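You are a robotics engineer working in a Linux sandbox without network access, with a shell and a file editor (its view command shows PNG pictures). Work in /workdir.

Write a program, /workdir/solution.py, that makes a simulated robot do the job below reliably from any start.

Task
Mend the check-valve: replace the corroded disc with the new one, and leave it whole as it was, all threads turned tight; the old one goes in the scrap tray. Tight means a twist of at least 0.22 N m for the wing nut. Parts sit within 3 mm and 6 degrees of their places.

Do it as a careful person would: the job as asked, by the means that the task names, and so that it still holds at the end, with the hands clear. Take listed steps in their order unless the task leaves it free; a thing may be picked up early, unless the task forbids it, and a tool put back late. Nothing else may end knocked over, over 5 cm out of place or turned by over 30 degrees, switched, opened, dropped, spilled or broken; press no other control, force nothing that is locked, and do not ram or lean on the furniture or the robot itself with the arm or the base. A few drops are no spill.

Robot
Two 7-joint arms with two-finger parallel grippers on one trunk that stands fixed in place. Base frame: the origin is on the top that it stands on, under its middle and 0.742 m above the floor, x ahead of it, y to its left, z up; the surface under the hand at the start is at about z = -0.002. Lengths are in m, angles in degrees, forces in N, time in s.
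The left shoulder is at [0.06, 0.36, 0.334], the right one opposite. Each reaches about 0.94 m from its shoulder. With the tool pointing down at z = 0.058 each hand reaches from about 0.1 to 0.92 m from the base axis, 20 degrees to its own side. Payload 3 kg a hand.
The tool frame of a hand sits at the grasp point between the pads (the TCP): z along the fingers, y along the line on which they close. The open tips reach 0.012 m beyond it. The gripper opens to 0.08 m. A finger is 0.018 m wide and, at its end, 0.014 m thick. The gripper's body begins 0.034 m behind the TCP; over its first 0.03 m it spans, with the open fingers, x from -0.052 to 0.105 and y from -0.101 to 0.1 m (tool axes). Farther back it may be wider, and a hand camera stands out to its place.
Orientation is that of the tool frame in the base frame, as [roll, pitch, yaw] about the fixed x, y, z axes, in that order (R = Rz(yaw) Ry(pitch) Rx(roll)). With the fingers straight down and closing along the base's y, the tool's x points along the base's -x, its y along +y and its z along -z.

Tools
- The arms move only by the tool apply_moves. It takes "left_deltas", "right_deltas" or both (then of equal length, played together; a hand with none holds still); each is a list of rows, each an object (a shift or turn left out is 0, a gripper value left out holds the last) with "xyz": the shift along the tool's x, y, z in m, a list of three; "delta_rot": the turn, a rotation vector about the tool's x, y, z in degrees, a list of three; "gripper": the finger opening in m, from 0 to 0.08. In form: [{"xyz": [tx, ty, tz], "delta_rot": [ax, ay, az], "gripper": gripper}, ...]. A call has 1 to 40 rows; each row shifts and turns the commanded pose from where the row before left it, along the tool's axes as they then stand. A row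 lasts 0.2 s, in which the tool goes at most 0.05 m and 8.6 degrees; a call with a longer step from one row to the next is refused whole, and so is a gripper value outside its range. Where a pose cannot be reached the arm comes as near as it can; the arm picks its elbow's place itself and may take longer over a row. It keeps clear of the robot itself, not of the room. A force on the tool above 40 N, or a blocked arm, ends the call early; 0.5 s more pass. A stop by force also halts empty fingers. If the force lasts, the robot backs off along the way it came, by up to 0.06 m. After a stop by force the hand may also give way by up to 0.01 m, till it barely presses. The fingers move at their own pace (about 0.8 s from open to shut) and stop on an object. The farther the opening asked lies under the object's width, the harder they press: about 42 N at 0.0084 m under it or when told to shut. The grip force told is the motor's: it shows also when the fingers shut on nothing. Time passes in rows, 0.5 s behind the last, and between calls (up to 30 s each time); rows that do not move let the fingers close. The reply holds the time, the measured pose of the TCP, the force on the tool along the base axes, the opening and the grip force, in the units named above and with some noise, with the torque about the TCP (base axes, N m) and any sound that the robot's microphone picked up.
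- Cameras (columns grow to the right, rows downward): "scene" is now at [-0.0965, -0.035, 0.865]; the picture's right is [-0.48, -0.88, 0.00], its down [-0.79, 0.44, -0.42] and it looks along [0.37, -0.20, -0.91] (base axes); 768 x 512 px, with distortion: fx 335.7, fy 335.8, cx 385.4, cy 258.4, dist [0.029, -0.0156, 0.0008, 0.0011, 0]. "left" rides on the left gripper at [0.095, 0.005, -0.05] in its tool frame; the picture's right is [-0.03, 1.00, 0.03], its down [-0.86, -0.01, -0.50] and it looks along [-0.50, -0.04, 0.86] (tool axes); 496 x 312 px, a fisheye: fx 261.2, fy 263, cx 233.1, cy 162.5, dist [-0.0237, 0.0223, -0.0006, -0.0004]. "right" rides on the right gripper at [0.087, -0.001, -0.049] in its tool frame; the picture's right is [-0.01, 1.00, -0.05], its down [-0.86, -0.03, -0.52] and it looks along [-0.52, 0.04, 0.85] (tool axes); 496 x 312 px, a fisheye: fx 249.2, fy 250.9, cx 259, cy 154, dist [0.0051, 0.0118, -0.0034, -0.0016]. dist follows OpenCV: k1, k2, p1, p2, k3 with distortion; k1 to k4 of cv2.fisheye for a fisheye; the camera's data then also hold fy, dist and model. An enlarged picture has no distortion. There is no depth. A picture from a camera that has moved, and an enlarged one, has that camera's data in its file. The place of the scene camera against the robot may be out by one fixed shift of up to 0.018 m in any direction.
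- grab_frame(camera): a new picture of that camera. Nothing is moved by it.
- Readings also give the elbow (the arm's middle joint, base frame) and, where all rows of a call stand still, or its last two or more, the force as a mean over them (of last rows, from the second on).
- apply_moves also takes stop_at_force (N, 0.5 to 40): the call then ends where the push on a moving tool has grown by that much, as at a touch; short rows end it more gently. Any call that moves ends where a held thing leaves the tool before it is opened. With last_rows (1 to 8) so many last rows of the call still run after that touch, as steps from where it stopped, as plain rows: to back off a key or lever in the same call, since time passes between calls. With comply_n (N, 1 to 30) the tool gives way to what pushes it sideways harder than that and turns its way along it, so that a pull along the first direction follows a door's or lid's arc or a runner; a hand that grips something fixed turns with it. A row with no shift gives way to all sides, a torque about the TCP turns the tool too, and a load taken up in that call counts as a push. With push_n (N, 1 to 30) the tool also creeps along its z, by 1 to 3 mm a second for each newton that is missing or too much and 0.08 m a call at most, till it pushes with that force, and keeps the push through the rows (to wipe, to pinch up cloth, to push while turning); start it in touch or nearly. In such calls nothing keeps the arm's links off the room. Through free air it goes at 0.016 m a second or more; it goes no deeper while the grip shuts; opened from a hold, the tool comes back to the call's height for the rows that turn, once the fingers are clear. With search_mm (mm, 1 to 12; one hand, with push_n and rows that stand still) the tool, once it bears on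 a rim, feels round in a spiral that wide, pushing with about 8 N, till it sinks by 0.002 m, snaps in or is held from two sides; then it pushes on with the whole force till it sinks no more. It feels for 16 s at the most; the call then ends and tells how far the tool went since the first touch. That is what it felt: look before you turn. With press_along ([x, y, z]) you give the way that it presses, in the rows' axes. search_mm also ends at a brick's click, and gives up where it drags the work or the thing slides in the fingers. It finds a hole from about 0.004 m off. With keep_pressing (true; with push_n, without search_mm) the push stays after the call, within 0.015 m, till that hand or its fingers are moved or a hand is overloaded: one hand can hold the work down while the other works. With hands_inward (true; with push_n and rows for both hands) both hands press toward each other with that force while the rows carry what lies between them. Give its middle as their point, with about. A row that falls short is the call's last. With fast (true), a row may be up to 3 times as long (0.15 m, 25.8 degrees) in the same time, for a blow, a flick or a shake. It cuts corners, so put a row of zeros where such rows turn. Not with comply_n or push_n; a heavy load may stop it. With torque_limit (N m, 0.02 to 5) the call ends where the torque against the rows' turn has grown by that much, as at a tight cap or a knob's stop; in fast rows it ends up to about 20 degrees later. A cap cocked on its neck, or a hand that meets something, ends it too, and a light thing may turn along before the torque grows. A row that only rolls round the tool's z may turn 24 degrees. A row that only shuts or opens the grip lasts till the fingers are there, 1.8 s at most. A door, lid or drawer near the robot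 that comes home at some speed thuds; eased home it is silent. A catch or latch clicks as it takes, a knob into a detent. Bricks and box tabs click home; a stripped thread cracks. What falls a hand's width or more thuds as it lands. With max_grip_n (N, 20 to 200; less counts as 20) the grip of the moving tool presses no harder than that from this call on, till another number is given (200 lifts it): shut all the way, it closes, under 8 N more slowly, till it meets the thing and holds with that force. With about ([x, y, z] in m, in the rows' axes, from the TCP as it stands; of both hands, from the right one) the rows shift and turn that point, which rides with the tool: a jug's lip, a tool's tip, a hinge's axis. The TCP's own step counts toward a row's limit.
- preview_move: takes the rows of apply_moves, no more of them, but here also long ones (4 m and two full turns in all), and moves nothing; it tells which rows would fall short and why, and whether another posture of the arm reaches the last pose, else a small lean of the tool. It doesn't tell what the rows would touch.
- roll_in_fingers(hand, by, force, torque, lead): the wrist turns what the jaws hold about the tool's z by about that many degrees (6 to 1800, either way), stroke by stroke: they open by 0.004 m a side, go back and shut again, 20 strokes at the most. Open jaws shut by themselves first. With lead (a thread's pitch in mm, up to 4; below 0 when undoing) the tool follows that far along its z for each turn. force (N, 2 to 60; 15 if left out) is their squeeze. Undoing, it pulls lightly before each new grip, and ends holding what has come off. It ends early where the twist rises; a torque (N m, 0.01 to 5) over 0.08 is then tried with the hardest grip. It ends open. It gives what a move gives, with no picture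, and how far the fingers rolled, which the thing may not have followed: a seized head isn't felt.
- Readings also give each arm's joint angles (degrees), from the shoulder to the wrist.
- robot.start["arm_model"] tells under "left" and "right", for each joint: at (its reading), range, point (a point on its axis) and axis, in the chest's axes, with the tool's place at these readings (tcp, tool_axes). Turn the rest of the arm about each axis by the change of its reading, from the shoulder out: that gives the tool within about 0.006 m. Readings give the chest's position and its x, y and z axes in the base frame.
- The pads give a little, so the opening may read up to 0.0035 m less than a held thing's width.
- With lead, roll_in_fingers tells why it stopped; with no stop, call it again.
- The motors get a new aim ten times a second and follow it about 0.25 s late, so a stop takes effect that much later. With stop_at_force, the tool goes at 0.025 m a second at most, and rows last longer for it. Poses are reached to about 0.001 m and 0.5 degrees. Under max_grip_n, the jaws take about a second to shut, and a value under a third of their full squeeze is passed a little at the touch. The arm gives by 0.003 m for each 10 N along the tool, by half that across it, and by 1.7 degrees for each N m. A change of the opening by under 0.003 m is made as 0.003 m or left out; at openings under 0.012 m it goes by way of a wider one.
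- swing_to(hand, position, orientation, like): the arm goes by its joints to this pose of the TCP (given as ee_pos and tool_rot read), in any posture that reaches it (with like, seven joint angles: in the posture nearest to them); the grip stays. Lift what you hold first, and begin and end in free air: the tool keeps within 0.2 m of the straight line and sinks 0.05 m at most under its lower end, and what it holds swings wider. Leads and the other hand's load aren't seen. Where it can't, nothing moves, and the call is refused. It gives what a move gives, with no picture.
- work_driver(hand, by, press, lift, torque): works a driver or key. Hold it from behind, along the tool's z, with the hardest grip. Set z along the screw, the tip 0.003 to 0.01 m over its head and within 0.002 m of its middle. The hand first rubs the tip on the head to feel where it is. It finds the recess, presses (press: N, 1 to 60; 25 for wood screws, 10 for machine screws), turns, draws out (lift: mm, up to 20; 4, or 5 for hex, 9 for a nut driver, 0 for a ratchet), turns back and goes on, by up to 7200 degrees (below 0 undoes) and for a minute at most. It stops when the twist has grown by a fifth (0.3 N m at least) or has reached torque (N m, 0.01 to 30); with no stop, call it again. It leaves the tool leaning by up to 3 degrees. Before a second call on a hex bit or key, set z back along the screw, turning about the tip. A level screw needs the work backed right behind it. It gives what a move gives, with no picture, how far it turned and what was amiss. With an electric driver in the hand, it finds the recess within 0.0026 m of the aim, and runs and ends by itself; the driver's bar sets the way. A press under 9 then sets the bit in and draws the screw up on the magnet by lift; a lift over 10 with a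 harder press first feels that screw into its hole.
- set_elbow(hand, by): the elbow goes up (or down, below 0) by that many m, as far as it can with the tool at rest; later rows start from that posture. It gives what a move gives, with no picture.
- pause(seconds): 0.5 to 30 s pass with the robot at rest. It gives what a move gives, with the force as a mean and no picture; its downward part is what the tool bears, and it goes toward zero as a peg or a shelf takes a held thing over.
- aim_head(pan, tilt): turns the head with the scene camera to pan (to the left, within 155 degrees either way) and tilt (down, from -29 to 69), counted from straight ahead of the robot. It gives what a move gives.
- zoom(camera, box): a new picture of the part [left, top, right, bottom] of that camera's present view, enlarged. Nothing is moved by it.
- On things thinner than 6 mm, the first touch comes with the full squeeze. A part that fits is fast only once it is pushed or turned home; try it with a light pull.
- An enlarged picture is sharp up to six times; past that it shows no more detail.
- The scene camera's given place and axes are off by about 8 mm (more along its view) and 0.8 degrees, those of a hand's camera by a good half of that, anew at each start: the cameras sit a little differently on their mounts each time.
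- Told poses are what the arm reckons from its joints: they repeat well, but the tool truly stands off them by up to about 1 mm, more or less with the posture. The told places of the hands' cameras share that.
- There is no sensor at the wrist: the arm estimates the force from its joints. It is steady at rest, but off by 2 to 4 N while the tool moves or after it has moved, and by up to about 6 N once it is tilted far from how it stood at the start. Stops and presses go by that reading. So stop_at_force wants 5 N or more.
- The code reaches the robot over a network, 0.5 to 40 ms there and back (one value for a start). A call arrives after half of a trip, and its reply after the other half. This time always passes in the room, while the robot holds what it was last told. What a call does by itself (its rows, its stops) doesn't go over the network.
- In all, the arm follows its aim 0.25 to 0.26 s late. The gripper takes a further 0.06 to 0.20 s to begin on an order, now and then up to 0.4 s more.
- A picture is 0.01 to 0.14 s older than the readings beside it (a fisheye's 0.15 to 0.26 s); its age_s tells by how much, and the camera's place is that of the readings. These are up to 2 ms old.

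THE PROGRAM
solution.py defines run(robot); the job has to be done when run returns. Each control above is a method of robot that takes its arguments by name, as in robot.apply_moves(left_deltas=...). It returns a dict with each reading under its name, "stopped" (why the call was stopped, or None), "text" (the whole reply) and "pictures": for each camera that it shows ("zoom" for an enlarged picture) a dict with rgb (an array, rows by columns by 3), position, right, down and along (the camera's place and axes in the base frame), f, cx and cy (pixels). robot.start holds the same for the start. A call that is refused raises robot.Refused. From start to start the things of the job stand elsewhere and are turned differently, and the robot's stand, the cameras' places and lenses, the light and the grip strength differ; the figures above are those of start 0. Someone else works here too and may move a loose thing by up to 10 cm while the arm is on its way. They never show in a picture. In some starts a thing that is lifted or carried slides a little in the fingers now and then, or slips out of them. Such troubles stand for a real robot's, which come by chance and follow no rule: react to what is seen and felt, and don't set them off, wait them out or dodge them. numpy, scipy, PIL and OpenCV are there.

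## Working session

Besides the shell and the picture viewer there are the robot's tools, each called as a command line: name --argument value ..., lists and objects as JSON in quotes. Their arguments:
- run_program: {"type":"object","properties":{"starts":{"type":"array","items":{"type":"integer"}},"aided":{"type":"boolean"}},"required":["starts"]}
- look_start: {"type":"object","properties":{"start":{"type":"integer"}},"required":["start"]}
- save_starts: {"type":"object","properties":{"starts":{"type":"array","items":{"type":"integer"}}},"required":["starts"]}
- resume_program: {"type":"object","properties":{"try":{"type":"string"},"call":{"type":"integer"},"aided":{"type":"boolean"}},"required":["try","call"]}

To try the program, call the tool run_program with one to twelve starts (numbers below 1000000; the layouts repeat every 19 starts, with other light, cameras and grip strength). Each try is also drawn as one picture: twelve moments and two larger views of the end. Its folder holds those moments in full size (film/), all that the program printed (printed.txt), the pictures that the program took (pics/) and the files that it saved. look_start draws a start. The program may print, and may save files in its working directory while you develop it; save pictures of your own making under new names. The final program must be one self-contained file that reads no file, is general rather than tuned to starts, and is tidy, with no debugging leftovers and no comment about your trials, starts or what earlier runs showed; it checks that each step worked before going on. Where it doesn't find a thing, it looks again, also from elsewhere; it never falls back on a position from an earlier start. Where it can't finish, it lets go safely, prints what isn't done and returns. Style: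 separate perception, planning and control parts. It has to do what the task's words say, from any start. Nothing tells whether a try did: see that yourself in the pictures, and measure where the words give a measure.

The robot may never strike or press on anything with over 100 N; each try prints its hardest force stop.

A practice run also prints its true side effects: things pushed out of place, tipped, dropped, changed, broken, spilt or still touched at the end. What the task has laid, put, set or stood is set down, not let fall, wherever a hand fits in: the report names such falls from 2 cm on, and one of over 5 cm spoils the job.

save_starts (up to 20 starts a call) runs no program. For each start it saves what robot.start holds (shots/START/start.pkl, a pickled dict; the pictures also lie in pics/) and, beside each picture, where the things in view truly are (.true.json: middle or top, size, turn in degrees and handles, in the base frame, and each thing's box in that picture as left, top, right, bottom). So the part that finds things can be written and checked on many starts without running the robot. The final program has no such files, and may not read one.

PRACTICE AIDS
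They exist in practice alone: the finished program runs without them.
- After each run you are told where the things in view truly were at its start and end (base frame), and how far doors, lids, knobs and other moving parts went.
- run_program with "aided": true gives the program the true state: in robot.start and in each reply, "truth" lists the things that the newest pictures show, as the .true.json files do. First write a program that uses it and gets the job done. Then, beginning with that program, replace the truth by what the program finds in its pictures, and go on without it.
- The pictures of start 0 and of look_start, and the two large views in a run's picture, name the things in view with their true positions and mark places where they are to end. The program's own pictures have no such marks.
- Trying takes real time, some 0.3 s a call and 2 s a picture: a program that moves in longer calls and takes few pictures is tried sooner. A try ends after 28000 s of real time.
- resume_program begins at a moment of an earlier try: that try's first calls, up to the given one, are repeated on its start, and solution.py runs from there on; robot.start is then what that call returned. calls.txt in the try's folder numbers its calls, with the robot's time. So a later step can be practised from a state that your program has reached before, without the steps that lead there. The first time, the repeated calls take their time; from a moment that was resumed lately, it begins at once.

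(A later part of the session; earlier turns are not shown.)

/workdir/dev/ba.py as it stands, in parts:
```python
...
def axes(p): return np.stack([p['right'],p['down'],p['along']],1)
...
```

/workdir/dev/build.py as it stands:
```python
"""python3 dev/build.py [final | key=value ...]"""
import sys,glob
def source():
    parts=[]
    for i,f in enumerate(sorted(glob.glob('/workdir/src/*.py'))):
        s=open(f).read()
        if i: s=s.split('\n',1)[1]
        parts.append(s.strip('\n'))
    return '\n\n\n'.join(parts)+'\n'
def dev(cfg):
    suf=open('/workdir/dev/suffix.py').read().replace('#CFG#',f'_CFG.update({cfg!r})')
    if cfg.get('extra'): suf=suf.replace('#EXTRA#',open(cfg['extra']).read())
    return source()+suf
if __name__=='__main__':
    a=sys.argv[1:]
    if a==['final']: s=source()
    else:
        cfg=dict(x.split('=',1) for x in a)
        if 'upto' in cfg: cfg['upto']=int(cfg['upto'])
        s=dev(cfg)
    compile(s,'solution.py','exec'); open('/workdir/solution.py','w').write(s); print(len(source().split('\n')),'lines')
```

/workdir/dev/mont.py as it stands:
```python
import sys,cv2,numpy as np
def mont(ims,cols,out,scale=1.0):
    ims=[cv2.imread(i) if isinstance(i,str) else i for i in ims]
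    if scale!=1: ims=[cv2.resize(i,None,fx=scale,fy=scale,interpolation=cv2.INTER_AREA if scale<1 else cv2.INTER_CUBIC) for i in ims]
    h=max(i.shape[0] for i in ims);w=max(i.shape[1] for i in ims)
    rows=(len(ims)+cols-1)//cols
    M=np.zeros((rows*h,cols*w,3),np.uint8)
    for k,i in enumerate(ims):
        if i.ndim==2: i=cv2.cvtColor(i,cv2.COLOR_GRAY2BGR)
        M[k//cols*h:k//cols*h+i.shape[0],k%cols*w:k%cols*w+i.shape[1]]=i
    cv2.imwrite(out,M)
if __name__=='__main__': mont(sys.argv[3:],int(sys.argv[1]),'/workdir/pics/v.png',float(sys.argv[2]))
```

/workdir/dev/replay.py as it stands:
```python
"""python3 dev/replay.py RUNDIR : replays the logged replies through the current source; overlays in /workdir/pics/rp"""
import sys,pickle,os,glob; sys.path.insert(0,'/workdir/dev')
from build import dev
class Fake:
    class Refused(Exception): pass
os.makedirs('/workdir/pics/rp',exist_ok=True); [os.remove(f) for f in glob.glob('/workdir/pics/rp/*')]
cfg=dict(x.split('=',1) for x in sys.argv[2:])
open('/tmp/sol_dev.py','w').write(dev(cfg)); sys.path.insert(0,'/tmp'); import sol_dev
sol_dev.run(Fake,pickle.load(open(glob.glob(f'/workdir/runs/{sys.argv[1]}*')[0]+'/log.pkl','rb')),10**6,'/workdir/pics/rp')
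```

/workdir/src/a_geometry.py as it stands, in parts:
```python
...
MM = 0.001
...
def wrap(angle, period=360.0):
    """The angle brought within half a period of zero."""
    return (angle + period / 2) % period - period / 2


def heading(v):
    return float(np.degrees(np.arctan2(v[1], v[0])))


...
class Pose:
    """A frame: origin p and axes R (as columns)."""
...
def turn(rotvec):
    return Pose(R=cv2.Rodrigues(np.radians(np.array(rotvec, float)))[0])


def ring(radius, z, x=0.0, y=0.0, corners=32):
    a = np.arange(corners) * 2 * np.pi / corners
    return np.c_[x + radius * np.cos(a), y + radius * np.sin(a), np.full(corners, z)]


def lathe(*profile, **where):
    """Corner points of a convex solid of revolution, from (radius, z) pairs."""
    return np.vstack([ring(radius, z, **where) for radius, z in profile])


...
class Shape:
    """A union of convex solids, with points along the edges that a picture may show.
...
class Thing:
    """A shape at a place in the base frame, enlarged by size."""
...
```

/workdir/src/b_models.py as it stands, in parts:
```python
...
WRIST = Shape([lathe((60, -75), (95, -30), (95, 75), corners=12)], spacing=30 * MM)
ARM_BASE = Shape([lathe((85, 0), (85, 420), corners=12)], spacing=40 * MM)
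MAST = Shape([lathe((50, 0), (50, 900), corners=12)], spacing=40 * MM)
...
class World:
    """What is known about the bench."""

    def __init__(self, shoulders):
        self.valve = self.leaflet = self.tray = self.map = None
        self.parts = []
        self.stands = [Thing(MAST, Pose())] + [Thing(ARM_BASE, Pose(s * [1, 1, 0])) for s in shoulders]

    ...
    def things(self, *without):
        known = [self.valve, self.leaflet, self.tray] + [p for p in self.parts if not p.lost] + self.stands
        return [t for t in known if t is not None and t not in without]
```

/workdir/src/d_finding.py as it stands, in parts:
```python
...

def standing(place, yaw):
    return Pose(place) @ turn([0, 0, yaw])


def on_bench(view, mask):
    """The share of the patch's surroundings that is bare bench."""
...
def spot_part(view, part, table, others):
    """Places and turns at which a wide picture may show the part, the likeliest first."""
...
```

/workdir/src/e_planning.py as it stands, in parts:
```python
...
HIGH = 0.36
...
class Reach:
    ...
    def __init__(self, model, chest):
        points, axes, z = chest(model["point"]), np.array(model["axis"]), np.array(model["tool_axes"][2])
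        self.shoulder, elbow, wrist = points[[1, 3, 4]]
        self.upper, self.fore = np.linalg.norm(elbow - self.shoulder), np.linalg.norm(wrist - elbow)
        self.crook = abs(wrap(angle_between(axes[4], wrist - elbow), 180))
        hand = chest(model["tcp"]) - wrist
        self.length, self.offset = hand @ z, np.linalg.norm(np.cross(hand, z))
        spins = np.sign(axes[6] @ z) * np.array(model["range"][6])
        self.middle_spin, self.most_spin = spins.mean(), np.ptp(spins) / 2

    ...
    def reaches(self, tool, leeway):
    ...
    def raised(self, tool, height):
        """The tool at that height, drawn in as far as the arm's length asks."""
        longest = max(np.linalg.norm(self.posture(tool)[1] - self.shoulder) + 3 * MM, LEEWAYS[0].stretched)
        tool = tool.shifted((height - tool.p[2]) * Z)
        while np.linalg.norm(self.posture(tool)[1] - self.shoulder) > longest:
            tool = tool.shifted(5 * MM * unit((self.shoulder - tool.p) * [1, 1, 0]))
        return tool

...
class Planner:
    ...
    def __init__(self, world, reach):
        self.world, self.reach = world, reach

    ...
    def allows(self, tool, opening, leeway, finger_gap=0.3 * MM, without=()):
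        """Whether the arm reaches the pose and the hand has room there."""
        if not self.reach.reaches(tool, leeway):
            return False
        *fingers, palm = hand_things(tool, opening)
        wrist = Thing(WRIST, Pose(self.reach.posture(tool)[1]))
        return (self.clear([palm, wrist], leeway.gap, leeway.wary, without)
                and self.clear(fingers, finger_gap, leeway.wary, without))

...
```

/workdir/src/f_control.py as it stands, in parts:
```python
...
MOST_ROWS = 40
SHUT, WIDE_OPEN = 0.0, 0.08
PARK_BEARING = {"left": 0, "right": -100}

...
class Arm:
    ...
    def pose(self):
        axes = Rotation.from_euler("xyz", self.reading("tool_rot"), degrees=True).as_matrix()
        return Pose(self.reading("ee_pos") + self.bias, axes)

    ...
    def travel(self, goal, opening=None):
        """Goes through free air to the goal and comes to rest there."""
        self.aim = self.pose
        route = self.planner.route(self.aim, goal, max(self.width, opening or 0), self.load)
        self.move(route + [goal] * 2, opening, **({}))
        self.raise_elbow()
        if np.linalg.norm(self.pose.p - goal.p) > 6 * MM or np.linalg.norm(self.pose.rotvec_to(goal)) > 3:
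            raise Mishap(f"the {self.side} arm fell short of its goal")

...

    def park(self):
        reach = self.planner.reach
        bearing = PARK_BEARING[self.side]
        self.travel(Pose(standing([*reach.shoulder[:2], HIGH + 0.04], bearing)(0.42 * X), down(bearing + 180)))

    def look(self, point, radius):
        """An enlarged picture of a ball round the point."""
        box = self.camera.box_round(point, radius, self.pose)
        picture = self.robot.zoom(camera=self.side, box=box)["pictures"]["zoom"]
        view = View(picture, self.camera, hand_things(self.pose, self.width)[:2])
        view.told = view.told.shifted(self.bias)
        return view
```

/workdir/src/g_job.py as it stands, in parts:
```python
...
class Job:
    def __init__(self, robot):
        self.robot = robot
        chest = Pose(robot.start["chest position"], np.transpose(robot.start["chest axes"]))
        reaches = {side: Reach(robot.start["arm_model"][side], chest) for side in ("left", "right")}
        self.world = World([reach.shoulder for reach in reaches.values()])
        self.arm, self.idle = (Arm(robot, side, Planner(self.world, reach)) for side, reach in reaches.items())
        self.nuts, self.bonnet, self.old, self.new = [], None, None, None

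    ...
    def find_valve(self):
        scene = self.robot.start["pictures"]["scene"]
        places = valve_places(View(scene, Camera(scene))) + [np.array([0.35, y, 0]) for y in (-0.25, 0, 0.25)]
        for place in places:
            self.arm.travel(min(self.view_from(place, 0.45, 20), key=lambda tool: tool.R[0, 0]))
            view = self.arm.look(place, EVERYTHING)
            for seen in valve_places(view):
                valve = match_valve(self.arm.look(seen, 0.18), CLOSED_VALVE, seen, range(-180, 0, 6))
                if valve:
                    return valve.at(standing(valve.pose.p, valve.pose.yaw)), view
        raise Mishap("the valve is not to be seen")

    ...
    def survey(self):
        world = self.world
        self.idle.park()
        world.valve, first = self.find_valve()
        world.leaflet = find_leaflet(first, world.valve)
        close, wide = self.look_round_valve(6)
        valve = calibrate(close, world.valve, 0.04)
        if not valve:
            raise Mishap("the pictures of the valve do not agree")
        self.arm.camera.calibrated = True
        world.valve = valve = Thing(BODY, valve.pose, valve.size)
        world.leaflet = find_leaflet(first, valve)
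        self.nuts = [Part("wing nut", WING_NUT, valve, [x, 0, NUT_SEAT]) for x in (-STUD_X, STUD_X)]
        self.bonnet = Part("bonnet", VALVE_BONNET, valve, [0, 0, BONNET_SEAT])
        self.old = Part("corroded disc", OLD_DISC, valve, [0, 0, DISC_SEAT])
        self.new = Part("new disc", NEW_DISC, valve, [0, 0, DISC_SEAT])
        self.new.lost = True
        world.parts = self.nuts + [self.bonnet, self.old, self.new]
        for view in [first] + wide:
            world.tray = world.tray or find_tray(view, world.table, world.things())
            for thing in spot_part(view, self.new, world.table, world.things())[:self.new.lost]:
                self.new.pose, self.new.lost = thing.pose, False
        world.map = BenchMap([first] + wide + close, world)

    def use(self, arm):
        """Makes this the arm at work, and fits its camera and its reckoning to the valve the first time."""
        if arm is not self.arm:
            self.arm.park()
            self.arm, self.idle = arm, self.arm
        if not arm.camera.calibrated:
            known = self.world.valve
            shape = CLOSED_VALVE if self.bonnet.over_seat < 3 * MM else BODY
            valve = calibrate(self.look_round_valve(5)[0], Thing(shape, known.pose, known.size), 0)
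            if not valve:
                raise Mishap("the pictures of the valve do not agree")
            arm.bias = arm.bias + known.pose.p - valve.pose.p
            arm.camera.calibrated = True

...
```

```bash
cd /workdir; cat > dev/calls.py <<'EOF'
import sys,pickle,glob
L=pickle.load(open(glob.glob(f'/workdir/runs/{sys.argv[1]}*')[0]+'/log.pkl','rb'))
a,b=(int(sys.argv[2]),int(sys.argv[3])) if len(sys.argv)>3 else (0,len(L))
for i,(n,k,r) in list(enumerate(L))[a:b+1]:
    if n=='zoom' or 'clock' not in r: print(i,n,k); continue
    h=k.get('hand') or ('right' if 'right_deltas' in k else 'left')
    print(i,n[:5],h[0],len(k.get(h+'_deltas',[])),{x:y for x,y in k.items() if 'deltas' not in x} or '',r['clock'],r[h+'_ee_pos'],r[h+'_tool_rot'],'J',[round(x) for x in r[h+'_joint angles']],'E',[round(x,2) for x in r[h+'_elbow']],'F',r[h+'_ft_force'],'T',r[h+'_torque'][2],'w',r[h+'_gripper_width'],r['stopped'] or '')
EOF
python3 dev/calls.py 013_start4; python3 dev/calls.py 013_start0 | grep -v zoom; python3 dev/calls.py 013_start13 | grep -v zoom; ls runs/013_start0/film; python3 dev/mont.py 5 0.62 runs/013_start13/ov*.jpg
```

```text
0 start l 0  0.0 [0.6176, -0.0782, 0.3123] [180.0, 0.0, 180.0] J [35, 30, 4, 78, -2, 71, 39] E [0.25, 0.22, 0.56] F [0.0, 0.0, 0.0] T -0.01 w 0.08 
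1 apply r 19  4.3 [-0.0133, -0.7737, 0.3994] [-179.9, -0.1, 80.2] J [-69, -28, -26, 134, -13, 72, 11] E [-0.0, -0.3, 0.65] F [-0.4, -0.8, -0.9] T -0.04 w 0.08 
2 apply l 17  7.5 [0.2723, -0.2579, 0.3371] [179.7, -9.8, 137.0] J [53, 26, 21, 82, -4, 82, 31] E [0.16, 0.18, 0.58] F [-1.8, -0.2, 2.1] T -0.14 w 0.08 
0 start l 0  0.0 [0.5595, -0.0458, 0.3571] [-179.9, 0.1, 180.0] J [36, 16, 4, 94, -1, 70, 40] E [0.19, 0.26, 0.62] F [0.0, 0.1, -0.1] T -0.01 w 0.0801 
1 apply r 22  5.0 [-0.0127, -0.7737, 0.4006] [-180.0, 0.0, 79.8] J [-65, -29, -30, 134, -15, 73, 13] E [-0.02, -0.3, 0.65] F [0.8, -1.6, 0.0] T -0.07 w 0.0801 
2 apply l 17  8.3 [0.2011, -0.2238, 0.3574] [179.9, -9.9, -180.0] J [55, 10, 20, 102, 6, 71, 73] E [0.11, 0.23, 0.63] F [0.1, 1.0, -1.8] T -0.08 w 0.0801 
5 apply l 17  12.8 [0.3014, -0.1908, 0.1571] [-179.7, -30.0, -135.2] J [48, 22, 14, 120, 41, 37, 73] E [0.17, 0.2, 0.6] F [1.1, 1.5, -1.7] T -0.16 w 0.0801 
7 apply l 20  17.4 [0.2403, -0.1906, 0.1822] [180.0, 14.8, 120.1] J [58, 13, 14, 131, -16, 22, 24] E [0.12, 0.22, 0.62] F [1.4, 0.2, -0.8] T -0.01 w 0.0801 
9 apply l 14  20.8 [0.2882, -0.1689, 0.2838] [-179.9, 0.2, 75.3] J [50, 8, 17, 116, -2, 56, -36] E [0.12, 0.25, 0.64] F [1.0, 0.7, -0.7] T 0.0 w 0.0801 
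12 apply l 19  25.2 [0.2592, -0.2357, 0.1637] [-179.9, -0.1, -0.2] J [52, 27, 22, 109, -14, 46, -100] E [0.17, 0.17, 0.58] F [-0.2, 0.4, -0.1] T -0.08 w 0.0801 
14 apply l 16  27.4 [0.2488, -0.2266, 0.2879] [177.6, -7.0, -10.6] J [49, 13, 26, 112, -14, 52, -109] E [0.13, 0.23, 0.63] F [-0.1, 0.5, 1.5] T 0.02 w 0.0801 
0 start l 0  0.0 [0.4831, -0.0444, 0.3816] [180.0, 0.0, 180.0] J [37, 5, 7, 105, -1, 70, 44] E [0.14, 0.29, 0.64] F [0.0, -0.1, 0.2] T 0.0 w 0.0801 
1 apply r 24  5.3 [-0.0133, -0.7726, 0.3999] [179.8, -0.1, 80.2] J [-68, -28, -28, 134, -13, 72, 11] E [-0.01, -0.29, 0.65] F [0.0, 1.7, -0.1] T 0.01 w 0.0801 
2 apply l 16  9.2 [0.2714, -0.2856, 0.3318] [179.9, -10.1, -179.8] J [55, 27, 19, 82, 1, 75, 72] E [0.16, 0.17, 0.58] F [0.7, 0.7, 0.4] T 0.23 w 0.0801 
5 apply l 15  13.3 [0.418, -0.2512, 0.1708] [-179.9, -29.8, -150.3] J [41, 42, 16, 84, 22, 60, 71] E [0.25, 0.17, 0.52] F [0.4, 1.4, 0.6] T 0.19 w 0.0801 
7 apply l 20  17.9 [0.3585, -0.2352, 0.1626] [-179.8, 0.3, 105.4] J [44, 33, 22, 100, -15, 50, -2] E [0.21, 0.17, 0.56] F [2.2, 0.3, 0.2] T 0.06 w 0.0801 
9 apply l 16  21.6 [0.3508, -0.2487, 0.2991] [180.0, -30.0, 59.7] J [57, 41, 24, 65, -35, 100, -41] E [0.18, 0.12, 0.52] F [-0.9, 0.8, -0.3] T -0.13 w 0.0801 
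12 apply l 17  25.7 [0.3505, -0.2313, 0.17] [-179.7, -30.1, 0.1] J [45, 30, 27, 107, -59, 50, -71] E [0.19, 0.18, 0.57] F [-0.5, 1.4, -0.9] T -0.1 w 0.0801 
14 apply l 13  28.9 [0.4903, -0.2504, 0.2736] [180.0, 0.1, -15.3] J [32, 46, 36, 66, -26, 75, -129] E [0.27, 0.17, 0.51] F [0.5, -0.7, 0.5] T -0.02 w 0.0801 
17 apply l 13  32.1 [0.3985, -0.2247, 0.2989] [179.9, -30.1, -59.8] J [11, 20, 50, 116, -34, 23, -156] E [0.2, 0.27, 0.61] F [-2.0, 0.6, -1.9] T 0.12 w 0.0801 
00_0s.png
01_0s.png
02_8s.png
03_8s.png
04_8s.png
05_17s.png
06_17s.png
07_25s.png
08_25s.png
09_25s.png
10_27s.png
11_27s.png
```

View /workdir/pics/v.png

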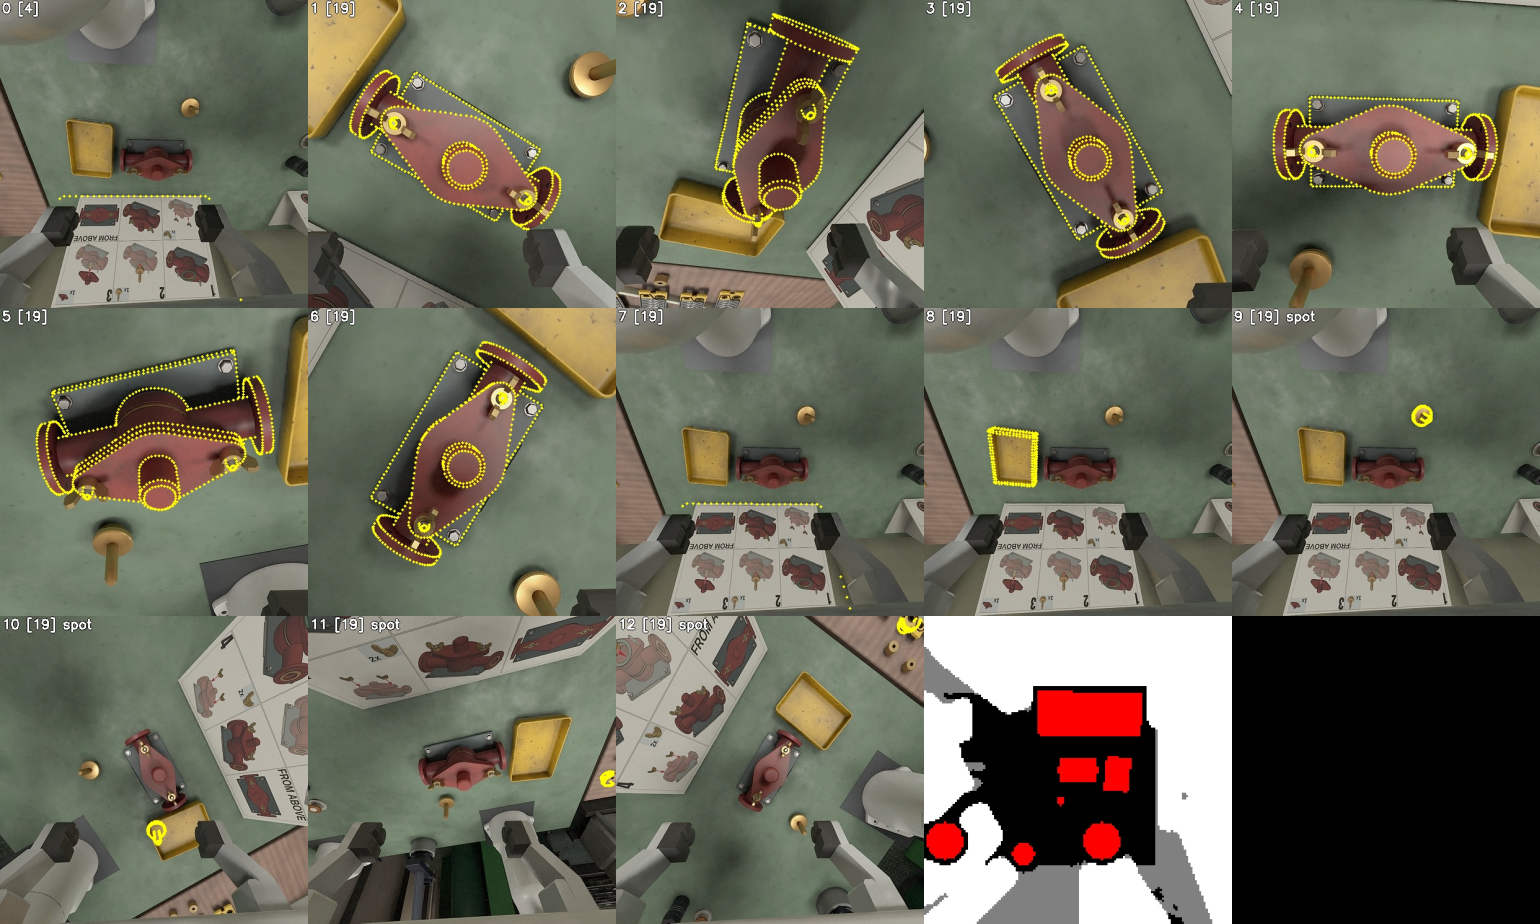

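View /workdir/runs/013_start4/film.png

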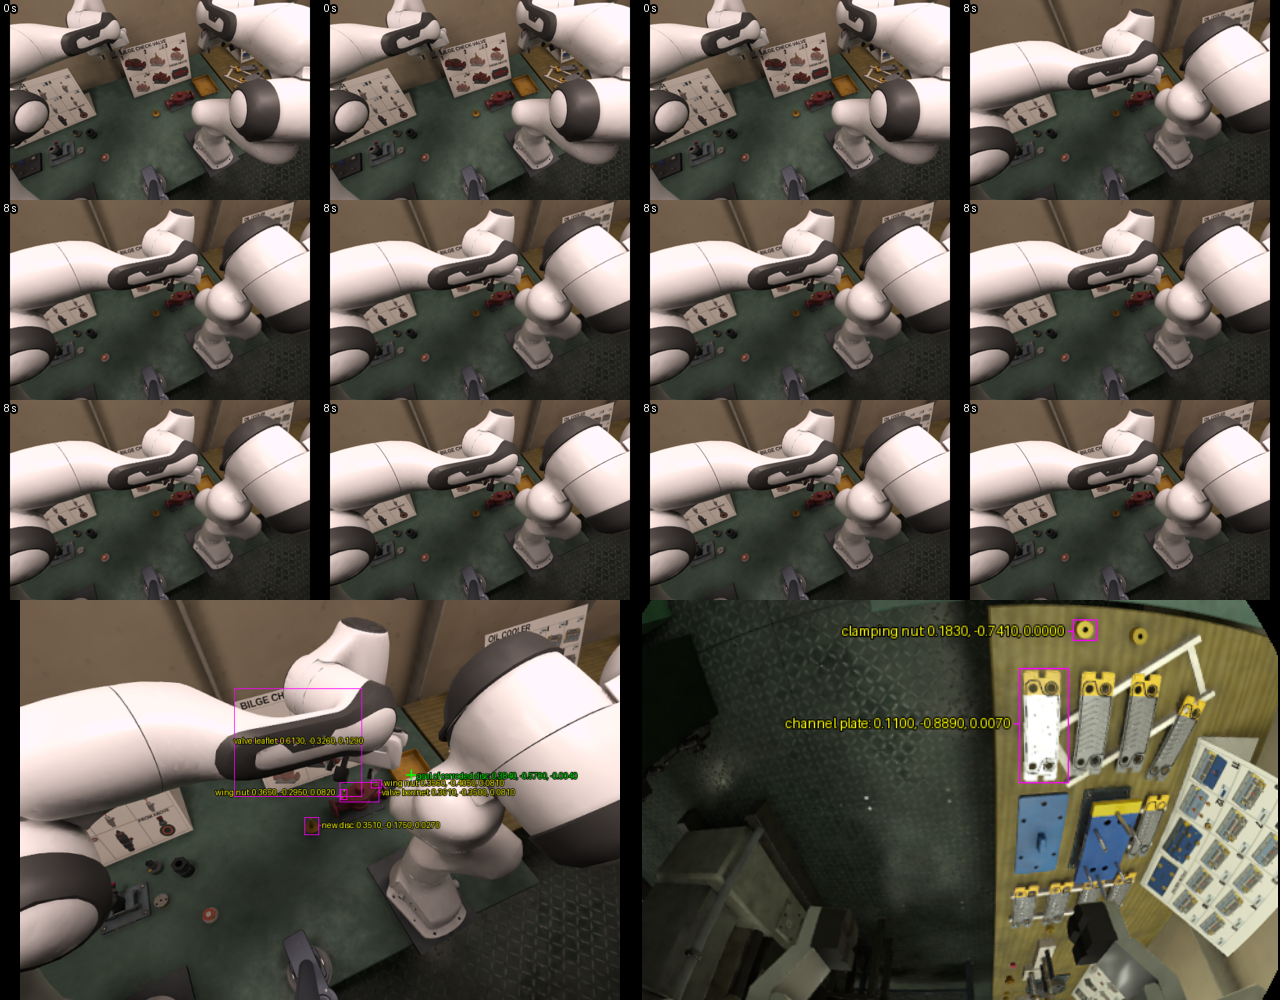

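```bash
cd /workdir && cat > dev/ed.py <<'EOF'
import glob
def sub(mod,old,new,n=1):
    p=glob.glob(f'/workdir/src/{mod}_*.py')[0] if len(mod)==1 else mod; s=open(p).read()
    assert s.count(old)>=1,(mod,old)
    assert n==0 or s.count(old)==n,(mod,old,s.count(old))
    open(p,'w').write(s.replace(old,new))
def between(mod,a,b,new):
    p=glob.glob(f'/workdir/src/{mod}_*.py')[0] if len(mod)==1 else mod; s=open(p).read()
    i=s.index(a); j=s.index(b,i+1) if b else len(s)
    open(p,'w').write(s[:i]+new+s[j:])
EOF
cd dev && python3 - <<'EOF'
from ed import *
sub('b','ARM_BASE = Shape([lathe((85, 0), (85, 420), corners=12)], spacing=40 * MM)','''SHOULDER = np.vstack([lathe((70, 150), (75, 530), corners=12)]
                     + [lathe((72, 270), (72, 410), y=y, corners=12) for y in (-65, 65)])
PARKED_ARM = Shape([lathe((85, 0), (85, 750), corners=12), SHOULDER], spacing=40 * MM)''')
sub('b','''    def __init__(self, shoulders):''','''    def __init__(self, parked_arms):''')
sub('b','''[Thing(ARM_BASE, Pose(s * [1, 1, 0])) for s in shoulders]''','''[Thing(PARKED_ARM, pose) for pose in parked_arms]''')
sub('d','''def standing(place, yaw):
    return Pose(place) @ turn([0, 0, yaw])


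''','')
sub('a','''def ring(''','''def standing(place, yaw):
    return Pose(place) @ turn([0, 0, yaw])


def ring(''')
sub('g','World([reach.shoulder for reach in reaches.values()])','World([standing(reach.shoulder * [1, 1, 0], PARK_BEARING[side])\n                            for side, reach in reaches.items()])')
sub('f','"right": -100','"right": -115')
sub('f','SHUT, WIDE_OPEN = 0.0, 0.08','SHUT, AJAR = 0.0, 0.03')
sub('g','WIDE_OPEN','AJAR',0)
sub('e','        self.crook =','        self.swing_sense = np.sign(axes[0][2])\n        self.crook =')
between('f','    def park(self)','    def look(','''    def swing(self, bearing):
        """Swings high over the bench to a plain posture that points to the bearing."""
        reach = self.planner.reach
        place = standing([*reach.shoulder[:2], HIGH + 0.04], bearing)(0.45 * X)
        self.reply = self.robot.swing_to(
            hand=self.side, position=place.tolist(), orientation=[180, 0, float(wrap(bearing + 180))],
            like=[float(reach.swing_sense * bearing), -20, 0, 130, 0, 70, 0])
        self.aim = self.pose

    def park(self):
        self.travel(self.planner.reach.raised(self.pose, HIGH + 0.02))
        self.swing(PARK_BEARING[self.side])

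''')
sub('g','''            self.arm, self.idle = arm, self.arm
''','''            self.arm, self.idle = arm, self.arm
            arm.swing(heading(self.world.valve.pose.p - arm.planner.reach.shoulder))
''')
sub('g','key=lambda tool: tool.R[0, 0]))','key=lambda tool: tool.R[0, 0]), AJAR)')
sub('f',', opening, **({}))',', opening)')
sub('g','''            for thing in spot_part(view, self.new, world.table, world.things())[:self.new.lost]:
''','''            for thing in spot_part(view, self.new, world.table, world.things())[:1] if self.new.lost else []:
''')
EOF
cd .. && python3 dev/build.py
```

```text
1315 lines
```

run_program --starts '[13]' --aided true

```text
start 13: the program ran to its end; ended at 177 s after 70 calls; force stops 0; side effects: none; picture: runs/014_start13/film.png
truly, at the start (base frame, m): new disc middle [0.244, -0.171, 0.035], turned -103.0 degrees; valve bonnet middle [0.386, -0.25, 0.09], turned -90.0 degrees; wing nut middle [0.386, -0.194, 0.091], turned -90.0 degrees; wing nut middle [0.386, -0.307, 0.091], turned -90.0 degrees; scrap tray top [0.365, -0.427, 0.003], turned -96.0 degrees; scrap tray middle [0.365, -0.427, 0.014], turned -96.0 degrees; clamping nut middle [0.282, -0.665, 0.007], turned -67.0 degrees; clamping nut middle [0.219, -0.658, 0.007], turned -81.0 degrees; valve leaflet middle [0.633, -0.291, 0.129], turned -91.0 degrees; channel plate middle [0.356, -0.808, 0.015], turned -90.0 degrees; channel plate middle [0.443, -0.807, 0.014], turned -90.0 degrees; cap nut middle [0.402, 0.201, 0.029], turned -84.0 degrees; channel plate middle [0.268, -0.808, 0.015], turned -90.0 degrees
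truly, at the end (base frame, m): new disc middle [0.244, -0.171, 0.035], turned -103.0 degrees; valve bonnet middle [0.386, -0.25, 0.09], turned -90.0 degrees; wing nut middle [0.386, -0.05, 0.011], turned 97.0 degrees; wing nut middle [0.386, -0.307, 0.092], turned 159.0 degrees; scrap tray top [0.365, -0.427, 0.003], turned -96.0 degrees; scrap tray middle [0.365, -0.427, 0.014], turned -96.0 degrees; valve leaflet middle [0.633, -0.291, 0.129], turned -91.0 degrees; clamping nut middle [0.282, -0.665, 0.007], turned -67.0 degrees; clamping nut middle [0.219, -0.658, 0.007], turned -81.0 degrees
22.8 tilt 0.3/0 #15
   [56] apply_moves stopped in row 17 (left hand): the force on the tool changed by as much as was asked; the commanded pose now lies on the row's line, as far along as the tool got | stopped in row 17 (left hand): the force on the tool changed by as much as was asked; the commanded pose now lies on the row's line, as far along as the tool got
[56] 149s lowered, left -2.3 F [ 0.8 -0.3  0.9]
[59] 152s match wing nut [386.2 -50.4  -0.5] yaw 97.5 sup 0.84 err [ 0.2 -0.4 -0.2] yaw 0.5 tilt 0.0/0 #16
[59] 152s == take_off wing nut left
[62] 156s stud h 0.08 (was 0.00) yaw -0 dyaw -0 sup 0.83 err [-0.2  0.4  0.5] yaw -0.1 tilt 0.0/0 #17
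[64] 162s stroke -1 dz -3.3 h 0.3 w 15.6 F [-1.  -4.8 -6.2] T 0.02 elbow 0.4541 err [-0.3  0.4  0.8] yaw -0.1 tilt 0.0/0
[67] 170s stud h 0.44 (was 0.32) yaw 71 dyaw 0 sup 0.87 err [-0.3  0.3  0.9] yaw 0.2 tilt 0.0/0 #18
[69] 176s stroke -1 dz 0.9 h 1.1 w 15.3 F [-2.3 -3.4 -3.9] T -0.01 elbow 0.4558 err [-0.3  0.4  0.5] yaw 0.6 tilt 0.0/0
   [70] apply_moves stopped in row 4 (left hand): the held thing left the tool; the commanded pose is now the measured one | stopped in row 4 (left hand): the held thing left the tool; the commanded pose is now the measured one
[70] 177s MISHAP the wing nut left the fingers
Traceback (most recent call last):
  File "solution.py", line 1403, in run
    try: _real_run(_R)
         ~~~~~~~~~^^^^
  File "solution.py", line 1314, in run
    Job(robot).mend()
    ~~~~~~~~~~~~~~~^^
  File "solution.py", line 1301, in mend
    self.take_off(nut)
    ~~~~~~~~~~~~~^^^^^
  File "solution.py", line 1368, in g
    r = f(*a, **k)
  File "solution.py", line 1268, in take_off
    self.take_up(nut)
    ~~~~~~~~~~~~^^^^^
  File "solution.py", line 1213, in take_up
    arm.rise()
    ~~~~~~~~^^
  File "solution.py", line 1038, in rise
    self.slide(self.planner.above(self.pose, self.width, self.load))
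    ~~~~~~~~~~^^^^^^^^^^^^^^^^^^^^^^^^^^^^^^^^^^^^^^^^^^^^^^^^^^^^^^
  File "solution.py", line 1017, in slide
    self.move(line(self.aim, goal, step) + [goal] * 2, **options)
    ~~~~~~~~~^^^^^^^^^^^^^^^^^^^^^^^^^^^^^^^^^^^^^^^^^^^^^^^^^^^^
  File "solution.py", line 1001, in move
    stopped = self.play(steps, opening, **options)
  File "solution.py", line 988, in play
    self.track_load()
    ~~~~~~~~~~~~~~~^^
  File "solution.py", line 997, in track_load
    raise Mishap(f"the {part.name} left the fingers")
<run_path>.Mishap: the wing nut left the fingers

calls 71 clock 177 real 171 cpu 5
```

```bash
cd /workdir && head -40 runs/014_start13/printed.txt | cut -c1-230; python3 dev/calls.py 014 20 70 | grep -v zoom | cut -c1-200
```

```text
[0] 0s == survey  left
[5] 10s leaflet [1361.5 -588.     7.3] yaw -12.0 #0
[19] 34s calib [ 385.6 -250.3   -0.5] yaw -89.8 size 0.9999 cam [-1.2  1.1  9.1] [ 0.2 -0.   0.5] ['0.81#1', '0.62#2', '0.76#3', '0.62#4', '0.80#5', '0.48#6']
[19] 34s leaflet [1350.3 -582.4   -0.5] yaw -13.3 #7
[19] 34s tray [ 377.4 -439.3   -0.5] yaw 82.7 [127.6 174.1  60. ] err [ 12.4 -12.3   0.5] yaw -1.3 tilt 0.0/0 #8
[19] 34s spot new disc ['[ 243.9 -170.1   -0.5] yaw -2.1 err [-0.1  0.9  0.4] yaw -79.1 tilt 0.0/0', '[ 377.5 -722.6   -0.5] yaw -0.2 err [ 133.5 -551.6    0.4] yaw -77.2 tilt 0.0/0', '[ 430.4 -724.2   -0.5] yaw 7.3 err [ 186.4 -5
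[19] 34s == take_off wing nut left
[22] 43s stud h 0.17 (was 0.00) yaw 0 dyaw 0 sup 0.83 err [-0.2 -0.   0.6] yaw 0.4 tilt 0.0/0 #11
[24] 49s stroke -1 dz -3.5 h 0.4 w 14.6 F [ 0.6 -2.1 -7.5] T 0.12 elbow 0.5462 err [-0.6  0.   0.9] yaw 22.7 tilt 0.0/0
[27] 57s stud h 0.27 (was 0.43) yaw 53 dyaw -22 sup 0.87 err [-0.7 -0.2  0.7] yaw 0.4 tilt 0.0/0 #12
[29] 60s stud h 0.00 (was 0.27) yaw 53 dyaw -0 sup 0.89 err [-0.7 -0.1  0.5] yaw 0.1 tilt 0.0/0 #13
[31] 66s stroke -1 dz -3.5 h 0.7 w 15.6 F [ 4.7 -6.6 -5. ] T 0.14 elbow 0.5449 err [-0.6  0.   0.2] yaw 0.5 tilt 0.0/0
[33] 73s stroke -1 dz -3.6 h 1.3 w 15.6 F [ 6.4 -8.1 -3.8] T 0.03 elbow 0.5448 err [-0.6  0.  -0.2] yaw 0.3 tilt 0.0/0
[35] 80s stroke -1 dz -2.9 h 2.0 w 15.6 F [ 3.2 -6.6 -5.8] T -0.04 elbow 0.5452 err [-0.6  0.   0.4] yaw 1.2 tilt 0.0/0
[37] 88s stroke -1 dz -3.2 h 2.6 w 15.6 F [ 5.5 -8.3 -3.3] T -0.02 elbow 0.544 err [-0.6  0.   0. ] yaw 1.6 tilt 0.0/0
[39] 96s stroke -1 dz -3.3 h 3.2 w 15.6 F [ 2.6 -4.7 -4. ] T 0.03 elbow 0.543 err [-0.6  0.   0.7] yaw 2.6 tilt 0.0/0
[41] 103s stroke -1 dz -2.9 h 3.8 w 15.6 F [ 2.9 -2.8 -4.3] T 0.01 elbow 0.5421 err [-0.6  0.   0.3] yaw 3.4 tilt 0.0/0
[43] 110s stroke -1 dz -3.3 h 4.5 w 14.6 F [ 1.3 -1.9 -5.2] T 0.01 elbow 0.5419 err [-0.6  0.  -0.1] yaw 21.4 tilt 0.0/0
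[45] 118s stroke -1 dz -3.5 h 5.1 w 14.6 F [ 3.4 -5.8 -5.9] T 0.0 elbow 0.5411 err [-0.6  0.   0.5] yaw 22.6 tilt 0.0/0
[47] 125s stroke -1 dz -3.0 h 5.7 w 14.6 F [ 3.7 -5.9 -6.2] T -0.01 elbow 0.54 err [-0.6  0.   0.2] yaw 22.3 tilt 0.0/0
[49] 132s stroke -1 dz -3.5 h 6.3 w 14.6 F [ 3.4 -4.1 -5.5] T 0.01 elbow 0.538 err [-0.6  0.   0.8] yaw 22.8 tilt 0.0/0
[51] 140s stroke -1 dz -0.8 h 7.0 w 14.6 F [ 2.5 -3.4 -1.3] T -0.03 elbow 0.5379 err [ 0.4  0.  -2.6] yaw 22.9 tilt 0.0/0
[53] 141s held wing nut shift [ 0.9  0.7 -2.3] turn [ -0.4 -10.4  -4. ] sup 0.42 err [-0.1  0.7 -0.3] yaw 26.6 tilt 10.2/0 | assumed err [ 0.1 -0.1 -2.6] yaw 22.6 tilt 0.2/0 #14
[55] 145s held wing nut shift [ 1.1  0.4 -2.7] turn [ 0.  -5.7 -3.8] sup 0.34 err [-0.2  1.1  0.3] yaw 26.6 tilt 5.5/0 | assumed err [-0.1  0.1 -2.5] yaw 22.8 tilt 0.3/0 #15
   [56] apply_moves stopped in row 17 (left hand): the force on the tool changed by as much as was asked; the commanded pose now lies on the row's line, as far along as the tool got | stopped in row 17 (left hand): the force on th
[56] 149s lowered, left -2.3 F [ 0.8 -0.3  0.9]
[59] 152s match wing nut [386.2 -50.4  -0.5] yaw 97.5 sup 0.84 err [ 0.2 -0.4 -0.2] yaw 0.5 tilt 0.0/0 #16
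[59] 152s == take_off wing nut left
[62] 156s stud h 0.08 (was 0.00) yaw -0 dyaw -0 sup 0.83 err [-0.2  0.4  0.5] yaw -0.1 tilt 0.0/0 #17
[64] 162s stroke -1 dz -3.3 h 0.3 w 15.6 F [-1.  -4.8 -6.2] T 0.02 elbow 0.4541 err [-0.3  0.4  0.8] yaw -0.1 tilt 0.0/0
[67] 170s stud h 0.44 (was 0.32) yaw 71 dyaw 0 sup 0.87 err [-0.3  0.3  0.9] yaw 0.2 tilt 0.0/0 #18
[69] 176s stroke -1 dz 0.9 h 1.1 w 15.3 F [-2.3 -3.4 -3.9] T -0.01 elbow 0.4558 err [-0.3  0.4  0.5] yaw 0.6 tilt 0.0/0
   [70] apply_moves stopped in row 4 (left hand): the held thing left the tool; the commanded pose is now the measured one | stopped in row 4 (left hand): the held thing left the tool; the commanded pose is now the measured one
[70] 177s MISHAP the wing nut left the fingers
Traceback (most recent call last):
  File "solution.py", line 1403, in run
    try: _real_run(_R)
         ~~~~~~~~~^^^^
  File "solution.py", line 1314, in run
    Job(robot).mend()
20 apply l 2  37.0 [0.4053, -0.2646, 0.163] [-179.7, -0.3, -75.0] J [33, 46, 36, 85, -30, 59, -178] E [0.26, 0.17, 0.51] F [-0.7, -1.1, -1.9] T 0.01 w 0.0302 
21 apply l 28  43.1 [0.3849, -0.1936, 0.1187] [-179.7, 0.2, 90.3] J [50, 32, 10, 106, -7, 42, -26] E [0.2, 0.17, 0.56] F [-0.5, -0.1, 0.4] T 0.09 w 0.0302 
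23 apply l 9  46.4 [0.3857, -0.1945, 0.094] [-179.7, 0.2, 90.9] J [51, 35, 9, 106, -8, 39, -25] E [0.21, 0.16, 0.55] F [0.9, -0.5, -0.3] T 0.16 w 0.0156 
24 apply l 9  48.7 [0.3852, -0.1944, 0.0943] [180.0, -0.1, 165.7] J [65, 35, -6, 106, 5, 40, 42] E [0.17, 0.14, 0.55] F [0.6, -2.1, -7.5] T 0.12 w 0.0146 
25 apply l 2  50.3 [0.3852, -0.1944, 0.0943] [180.0, -0.1, 165.8] J [65, 35, -6, 106, 5, 40, 42] E [0.17, 0.14, 0.55] F [-0.6, 0.0, -0.4] T 0.12 w 0.0296 
26 apply l 30  56.9 [0.3859, -0.194, 0.1379] [179.8, 0.1, -14.3] J [35, 33, 27, 106, -20, 46, -122] E [0.23, 0.19, 0.56] F [-0.1, 0.8, -0.1] T 0.09 w 0.0296 
28 apply l 9  59.6 [0.3847, -0.1941, 0.1343] [179.9, 0.0, -36.9] J [32, 35, 31, 106, -24, 46, -142] E [0.24, 0.2, 0.55] F [-0.4, -0.7, 0.7] T 0.12 w 0.0296 
30 apply l 9  62.8 [0.385, -0.1938, 0.0936] [179.9, 0.0, -36.9] J [33, 39, 29, 105, -26, 42, -141] E [0.25, 0.19, 0.53] F [-0.8, -2.4, 0.5] T 0.07 w 0.0156 
31 apply l 11  65.5 [0.3863, -0.1943, 0.0942] [180.0, -0.1, 165.7] J [68, 35, -9, 106, 8, 40, 40] E [0.17, 0.13, 0.54] F [4.7, -6.6, -5.0] T 0.14 w 0.0156 
32 apply l 16  70.5 [0.3845, -0.1939, 0.0943] [-179.9, 0.0, -14.7] J [38, 38, 23, 106, -21, 42, -122] E [0.24, 0.18, 0.54] F [0.9, -0.6, -0.5] T 0.08 w 0.0156 
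33 apply l 10  73.0 [0.3867, -0.1944, 0.0948] [180.0, 0.1, 165.3] J [70, 35, -11, 106, 10, 40, 39] E [0.16, 0.13, 0.54] F [6.4, -8.1, -3.8] T 0.03 w 0.0156 
34 apply l 16  78.0 [0.3853, -0.194, 0.0954] [-179.9, -0.2, -14.7] J [40, 37, 20, 106, -19, 41, -123] E [0.23, 0.17, 0.54] F [-0.6, -1.8, -0.7] T 0.07 w 0.0156 
35 apply l 10  80.5 [0.3861, -0.1941, 0.0961] [-180.0, -0.1, 165.3] J [72, 36, -13, 106, 12, 40, 37] E [0.16, 0.13, 0.55] F [3.2, -6.6, -5.8] T -0.04 w 0.0156 
36 apply l 16  85.5 [0.3848, -0.1939, 0.0956] [-179.9, 0.0, -14.9] J [43, 36, 18, 106, -16, 41, -125] E [0.23, 0.17, 0.54] F [0.4, -3.0, 1.5] T 0.06 w 0.0156 
37 apply l 10  88.0 [0.3864, -0.1944, 0.0964] [180.0, 0.1, 165.6] J [74, 36, -16, 106, 14, 40, 36] E [0.15, 0.13, 0.54] F [5.5, -8.3, -3.3] T -0.02 w 0.0156 
38 apply l 16  93.0 [0.3851, -0.1939, 0.0963] [-179.8, -0.1, -14.4] J [45, 36, 16, 106, -15, 41, -125] E [0.22, 0.17, 0.54] F [-0.8, -2.0, 0.0] T 0.14 w 0.0156 
39 apply l 10  95.5 [0.3862, -0.1943, 0.0969] [-180.0, -0.2, 165.8] J [76, 36, -17, 105, 16, 41, 35] E [0.15, 0.12, 0.54] F [2.6, -4.7, -4.0] T 0.03 w 0.0156 
40 apply l 16  100.2 [0.3849, -0.1941, 0.0973] [180.0, -0.1, -14.5] J [46, 35, 14, 106, -13, 40, -127] E [0.22, 0.17, 0.55] F [-1.6, -2.3, 0.3] T 0.07 w 0.0156 
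41 apply l 10  102.8 [0.3861, -0.1942, 0.098] [180.0, -0.2, 165.6] J [78, 36, -19, 105, 18, 41, 34] E [0.14, 0.12, 0.54] F [2.9, -2.8, -4.3] T 0.01 w 0.0156 
42 apply l 16  107.7 [0.3847, -0.1939, 0.0974] [-180.0, 0.1, -14.8] J [48, 35, 12, 106, -11, 40, -128] E [0.21, 0.16, 0.55] F [2.0, -2.8, 1.1] T 0.15 w 0.0156 
43 apply l 10  110.2 [0.3843, -0.1939, 0.0982] [179.9, -0.2, 165.4] J [80, 37, -22, 106, 20, 42, 33] E [0.13, 0.12, 0.54] F [1.3, -1.9, -5.2] T 0.01 w 0.0146 
44 apply l 16  115.0 [0.3852, -0.1942, 0.0979] [-179.9, -0.2, -14.6] J [50, 35, 10, 106, -9, 40, -129] E [0.21, 0.16, 0.55] F [-0.3, -2.8, 0.7] T 0.08 w 0.0146 
45 apply l 10  117.5 [0.3859, -0.1943, 0.0986] [-180.0, 0.0, 165.6] J [81, 37, -23, 105, 20, 42, 32] E [0.13, 0.12, 0.54] F [3.4, -5.8, -5.9] T 0.0 w 0.0146 
46 apply l 16  122.5 [0.385, -0.1939, 0.099] [-179.9, -0.1, -14.7] J [52, 34, 9, 106, -8, 40, -130] E [0.2, 0.16, 0.55] F [-0.4, -2.7, 1.1] T 0.07 w 0.0146 
47 apply l 10  125.0 [0.3862, -0.1944, 0.0997] [-180.0, 0.1, 165.2] J [82, 37, -25, 105, 22, 42, 31] E [0.13, 0.12, 0.54] F [3.7, -5.9, -6.2] T -0.01 w 0.0146 
48 apply l 16  129.8 [0.3853, -0.1941, 0.0995] [-180.0, 0.1, -15.0] J [53, 34, 7, 106, -6, 40, -132] E [0.2, 0.16, 0.55] F [0.8, -2.3, 0.4] T 0.08 w 0.0146 
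49 apply l 10  132.3 [0.3859, -0.1942, 0.0999] [-180.0, 0.1, 165.7] J [85, 38, -27, 105, 24, 43, 30] E [0.12, 0.11, 0.54] F [3.4, -4.1, -5.5] T 0.01 w 0.0146 
50 apply l 16  137.1 [0.3847, -0.194, 0.0999] [-179.7, 0.2, -14.4] J [55, 34, 5, 106, -4, 40, -132] E [0.19, 0.15, 0.55] F [-0.8, -1.9, -1.7] T 0.08 w 0.0146 
51 apply l 10  139.6 [0.3861, -0.1941, 0.1032] [179.8, 0.3, 165.5] J [87, 38, -29, 105, 26, 43, 29] E [0.11, 0.11, 0.54] F [2.5, -3.4, -1.3] T -0.03 w 0.0146 
52 apply l 5  141.1 [0.3848, -0.1933, 0.1282] [179.7, 0.1, 165.2] J [87, 35, -30, 106, 24, 46, 30] E [0.11, 0.12, 0.55] F [-0.2, -1.0, -0.4] T 0.0 w 0.0146 
54 apply l 14  144.7 [0.3853, -0.0515, 0.0403] [-180.0, 0.1, 120.4] J [74, 30, -19, 130, 24, 23, -25] E [0.15, 0.15, 0.57] F [-0.8, -1.0, 0.3] T 0.11 w 0.0146 
56 apply l 18 {'stop_at_force': 6} 148.9 [0.3867, -0.0508, 0.0133] [179.8, 0.5, 119.9] J [72, 34, -17, 129, 28, 20, -28] E [0.16, 0.14, 0.55] F [0.8, -0.3, 0.9] T 0.1 w 0.0146 stopped in row 17 (left 
57 apply l 2  150.0 [0.3867, -0.0508, 0.0132] [179.8, 0.5, 119.9] J [72, 34, -17, 129, 28, 20, -28] E [0.16, 0.14, 0.55] F [0.7, -0.3, 0.9] T 0.1 w 0.0296 
58 apply l 6  151.7 [0.3862, -0.0511, 0.0485] [179.8, 0.5, 119.9] J [75, 29, -20, 131, 24, 24, -26] E [0.15, 0.16, 0.57] F [0.6, 0.2, -0.1] T 0.02 w 0.0296 
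60 apply l 2  152.8 [0.3863, -0.0511, 0.0485] [179.8, 0.5, 119.9] J [75, 29, -20, 131, 24, 24, -26] E [0.15, 0.16, 0.57] F [0.5, 0.2, -0.1] T 0.01 w 0.0296 
61 apply l 15  156.3 [0.3864, -0.3066, 0.1191] [179.9, -0.1, 90.4] J [75, 50, -16, 76, 14, 56, -33] E [0.16, 0.08, 0.47] F [0.5, 0.3, -1.3] T -0.03 w 0.0296 
63 apply l 9  159.4 [0.3857, -0.3065, 0.0942] [180.0, -0.1, 89.9] J [75, 52, -15, 76, 14, 54, -33] E [0.16, 0.08, 0.46] F [-1.0, 0.1, 0.3] T 0.0 w 0.0156 
64 apply l 8  161.6 [0.3854, -0.3067, 0.0944] [-179.9, -0.4, 161.2] J [83, 55, -27, 75, 27, 56, 32] E [0.14, 0.07, 0.45] F [-1.0, -4.8, -6.2] T 0.02 w 0.0156 
65 apply l 2  163.3 [0.3854, -0.3067, 0.0944] [180.0, -0.4, 161.2] J [83, 55, -27, 75, 26, 56, 32] E [0.14, 0.07, 0.45] F [1.1, -1.4, 0.1] T 0.05 w 0.0294 
66 apply l 30  169.9 [0.3863, -0.3064, 0.1427] [-180.0, -0.6, -19.0] J [62, 47, 3, 77, -3, 56, -133] E [0.19, 0.11, 0.49] F [0.9, -0.4, 0.2] T 0.01 w 0.0294 
68 apply l 9  173.1 [0.386, -0.3067, 0.0984] [179.9, -0.6, -19.0] J [61, 51, 4, 76, -4, 52, -133] E [0.2, 0.1, 0.47] F [-0.7, -0.9, -1.2] T 0.14 w 0.0153 
69 apply l 10  175.6 [0.3856, -0.3066, 0.099] [180.0, 0.4, 161.3] J [84, 55, -28, 75, 28, 56, 32] E [0.13, 0.06, 0.46] F [-2.3, -3.4, -3.9] T -0.01 w 0.0153 
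70 apply l 6  176.7 [0.3866, -0.3064, 0.1303] [-179.9, 0.6, 161.1] J [84, 52, -29, 76, 26, 58, 32] E [0.13, 0.07, 0.47] F [-0.1, 0.7, 0.0] T -0.06 w 0.0 stopped in row 4 (left hand): the held thing le
```

```bash
cd /workdir && python3 dev/mont.py 4 0.75 $(for i in 000 006 008 010 011 012 014 015 016 017 018; do echo runs/014_start13/ov$i.jpg; done)
```

```text
(no output)
```

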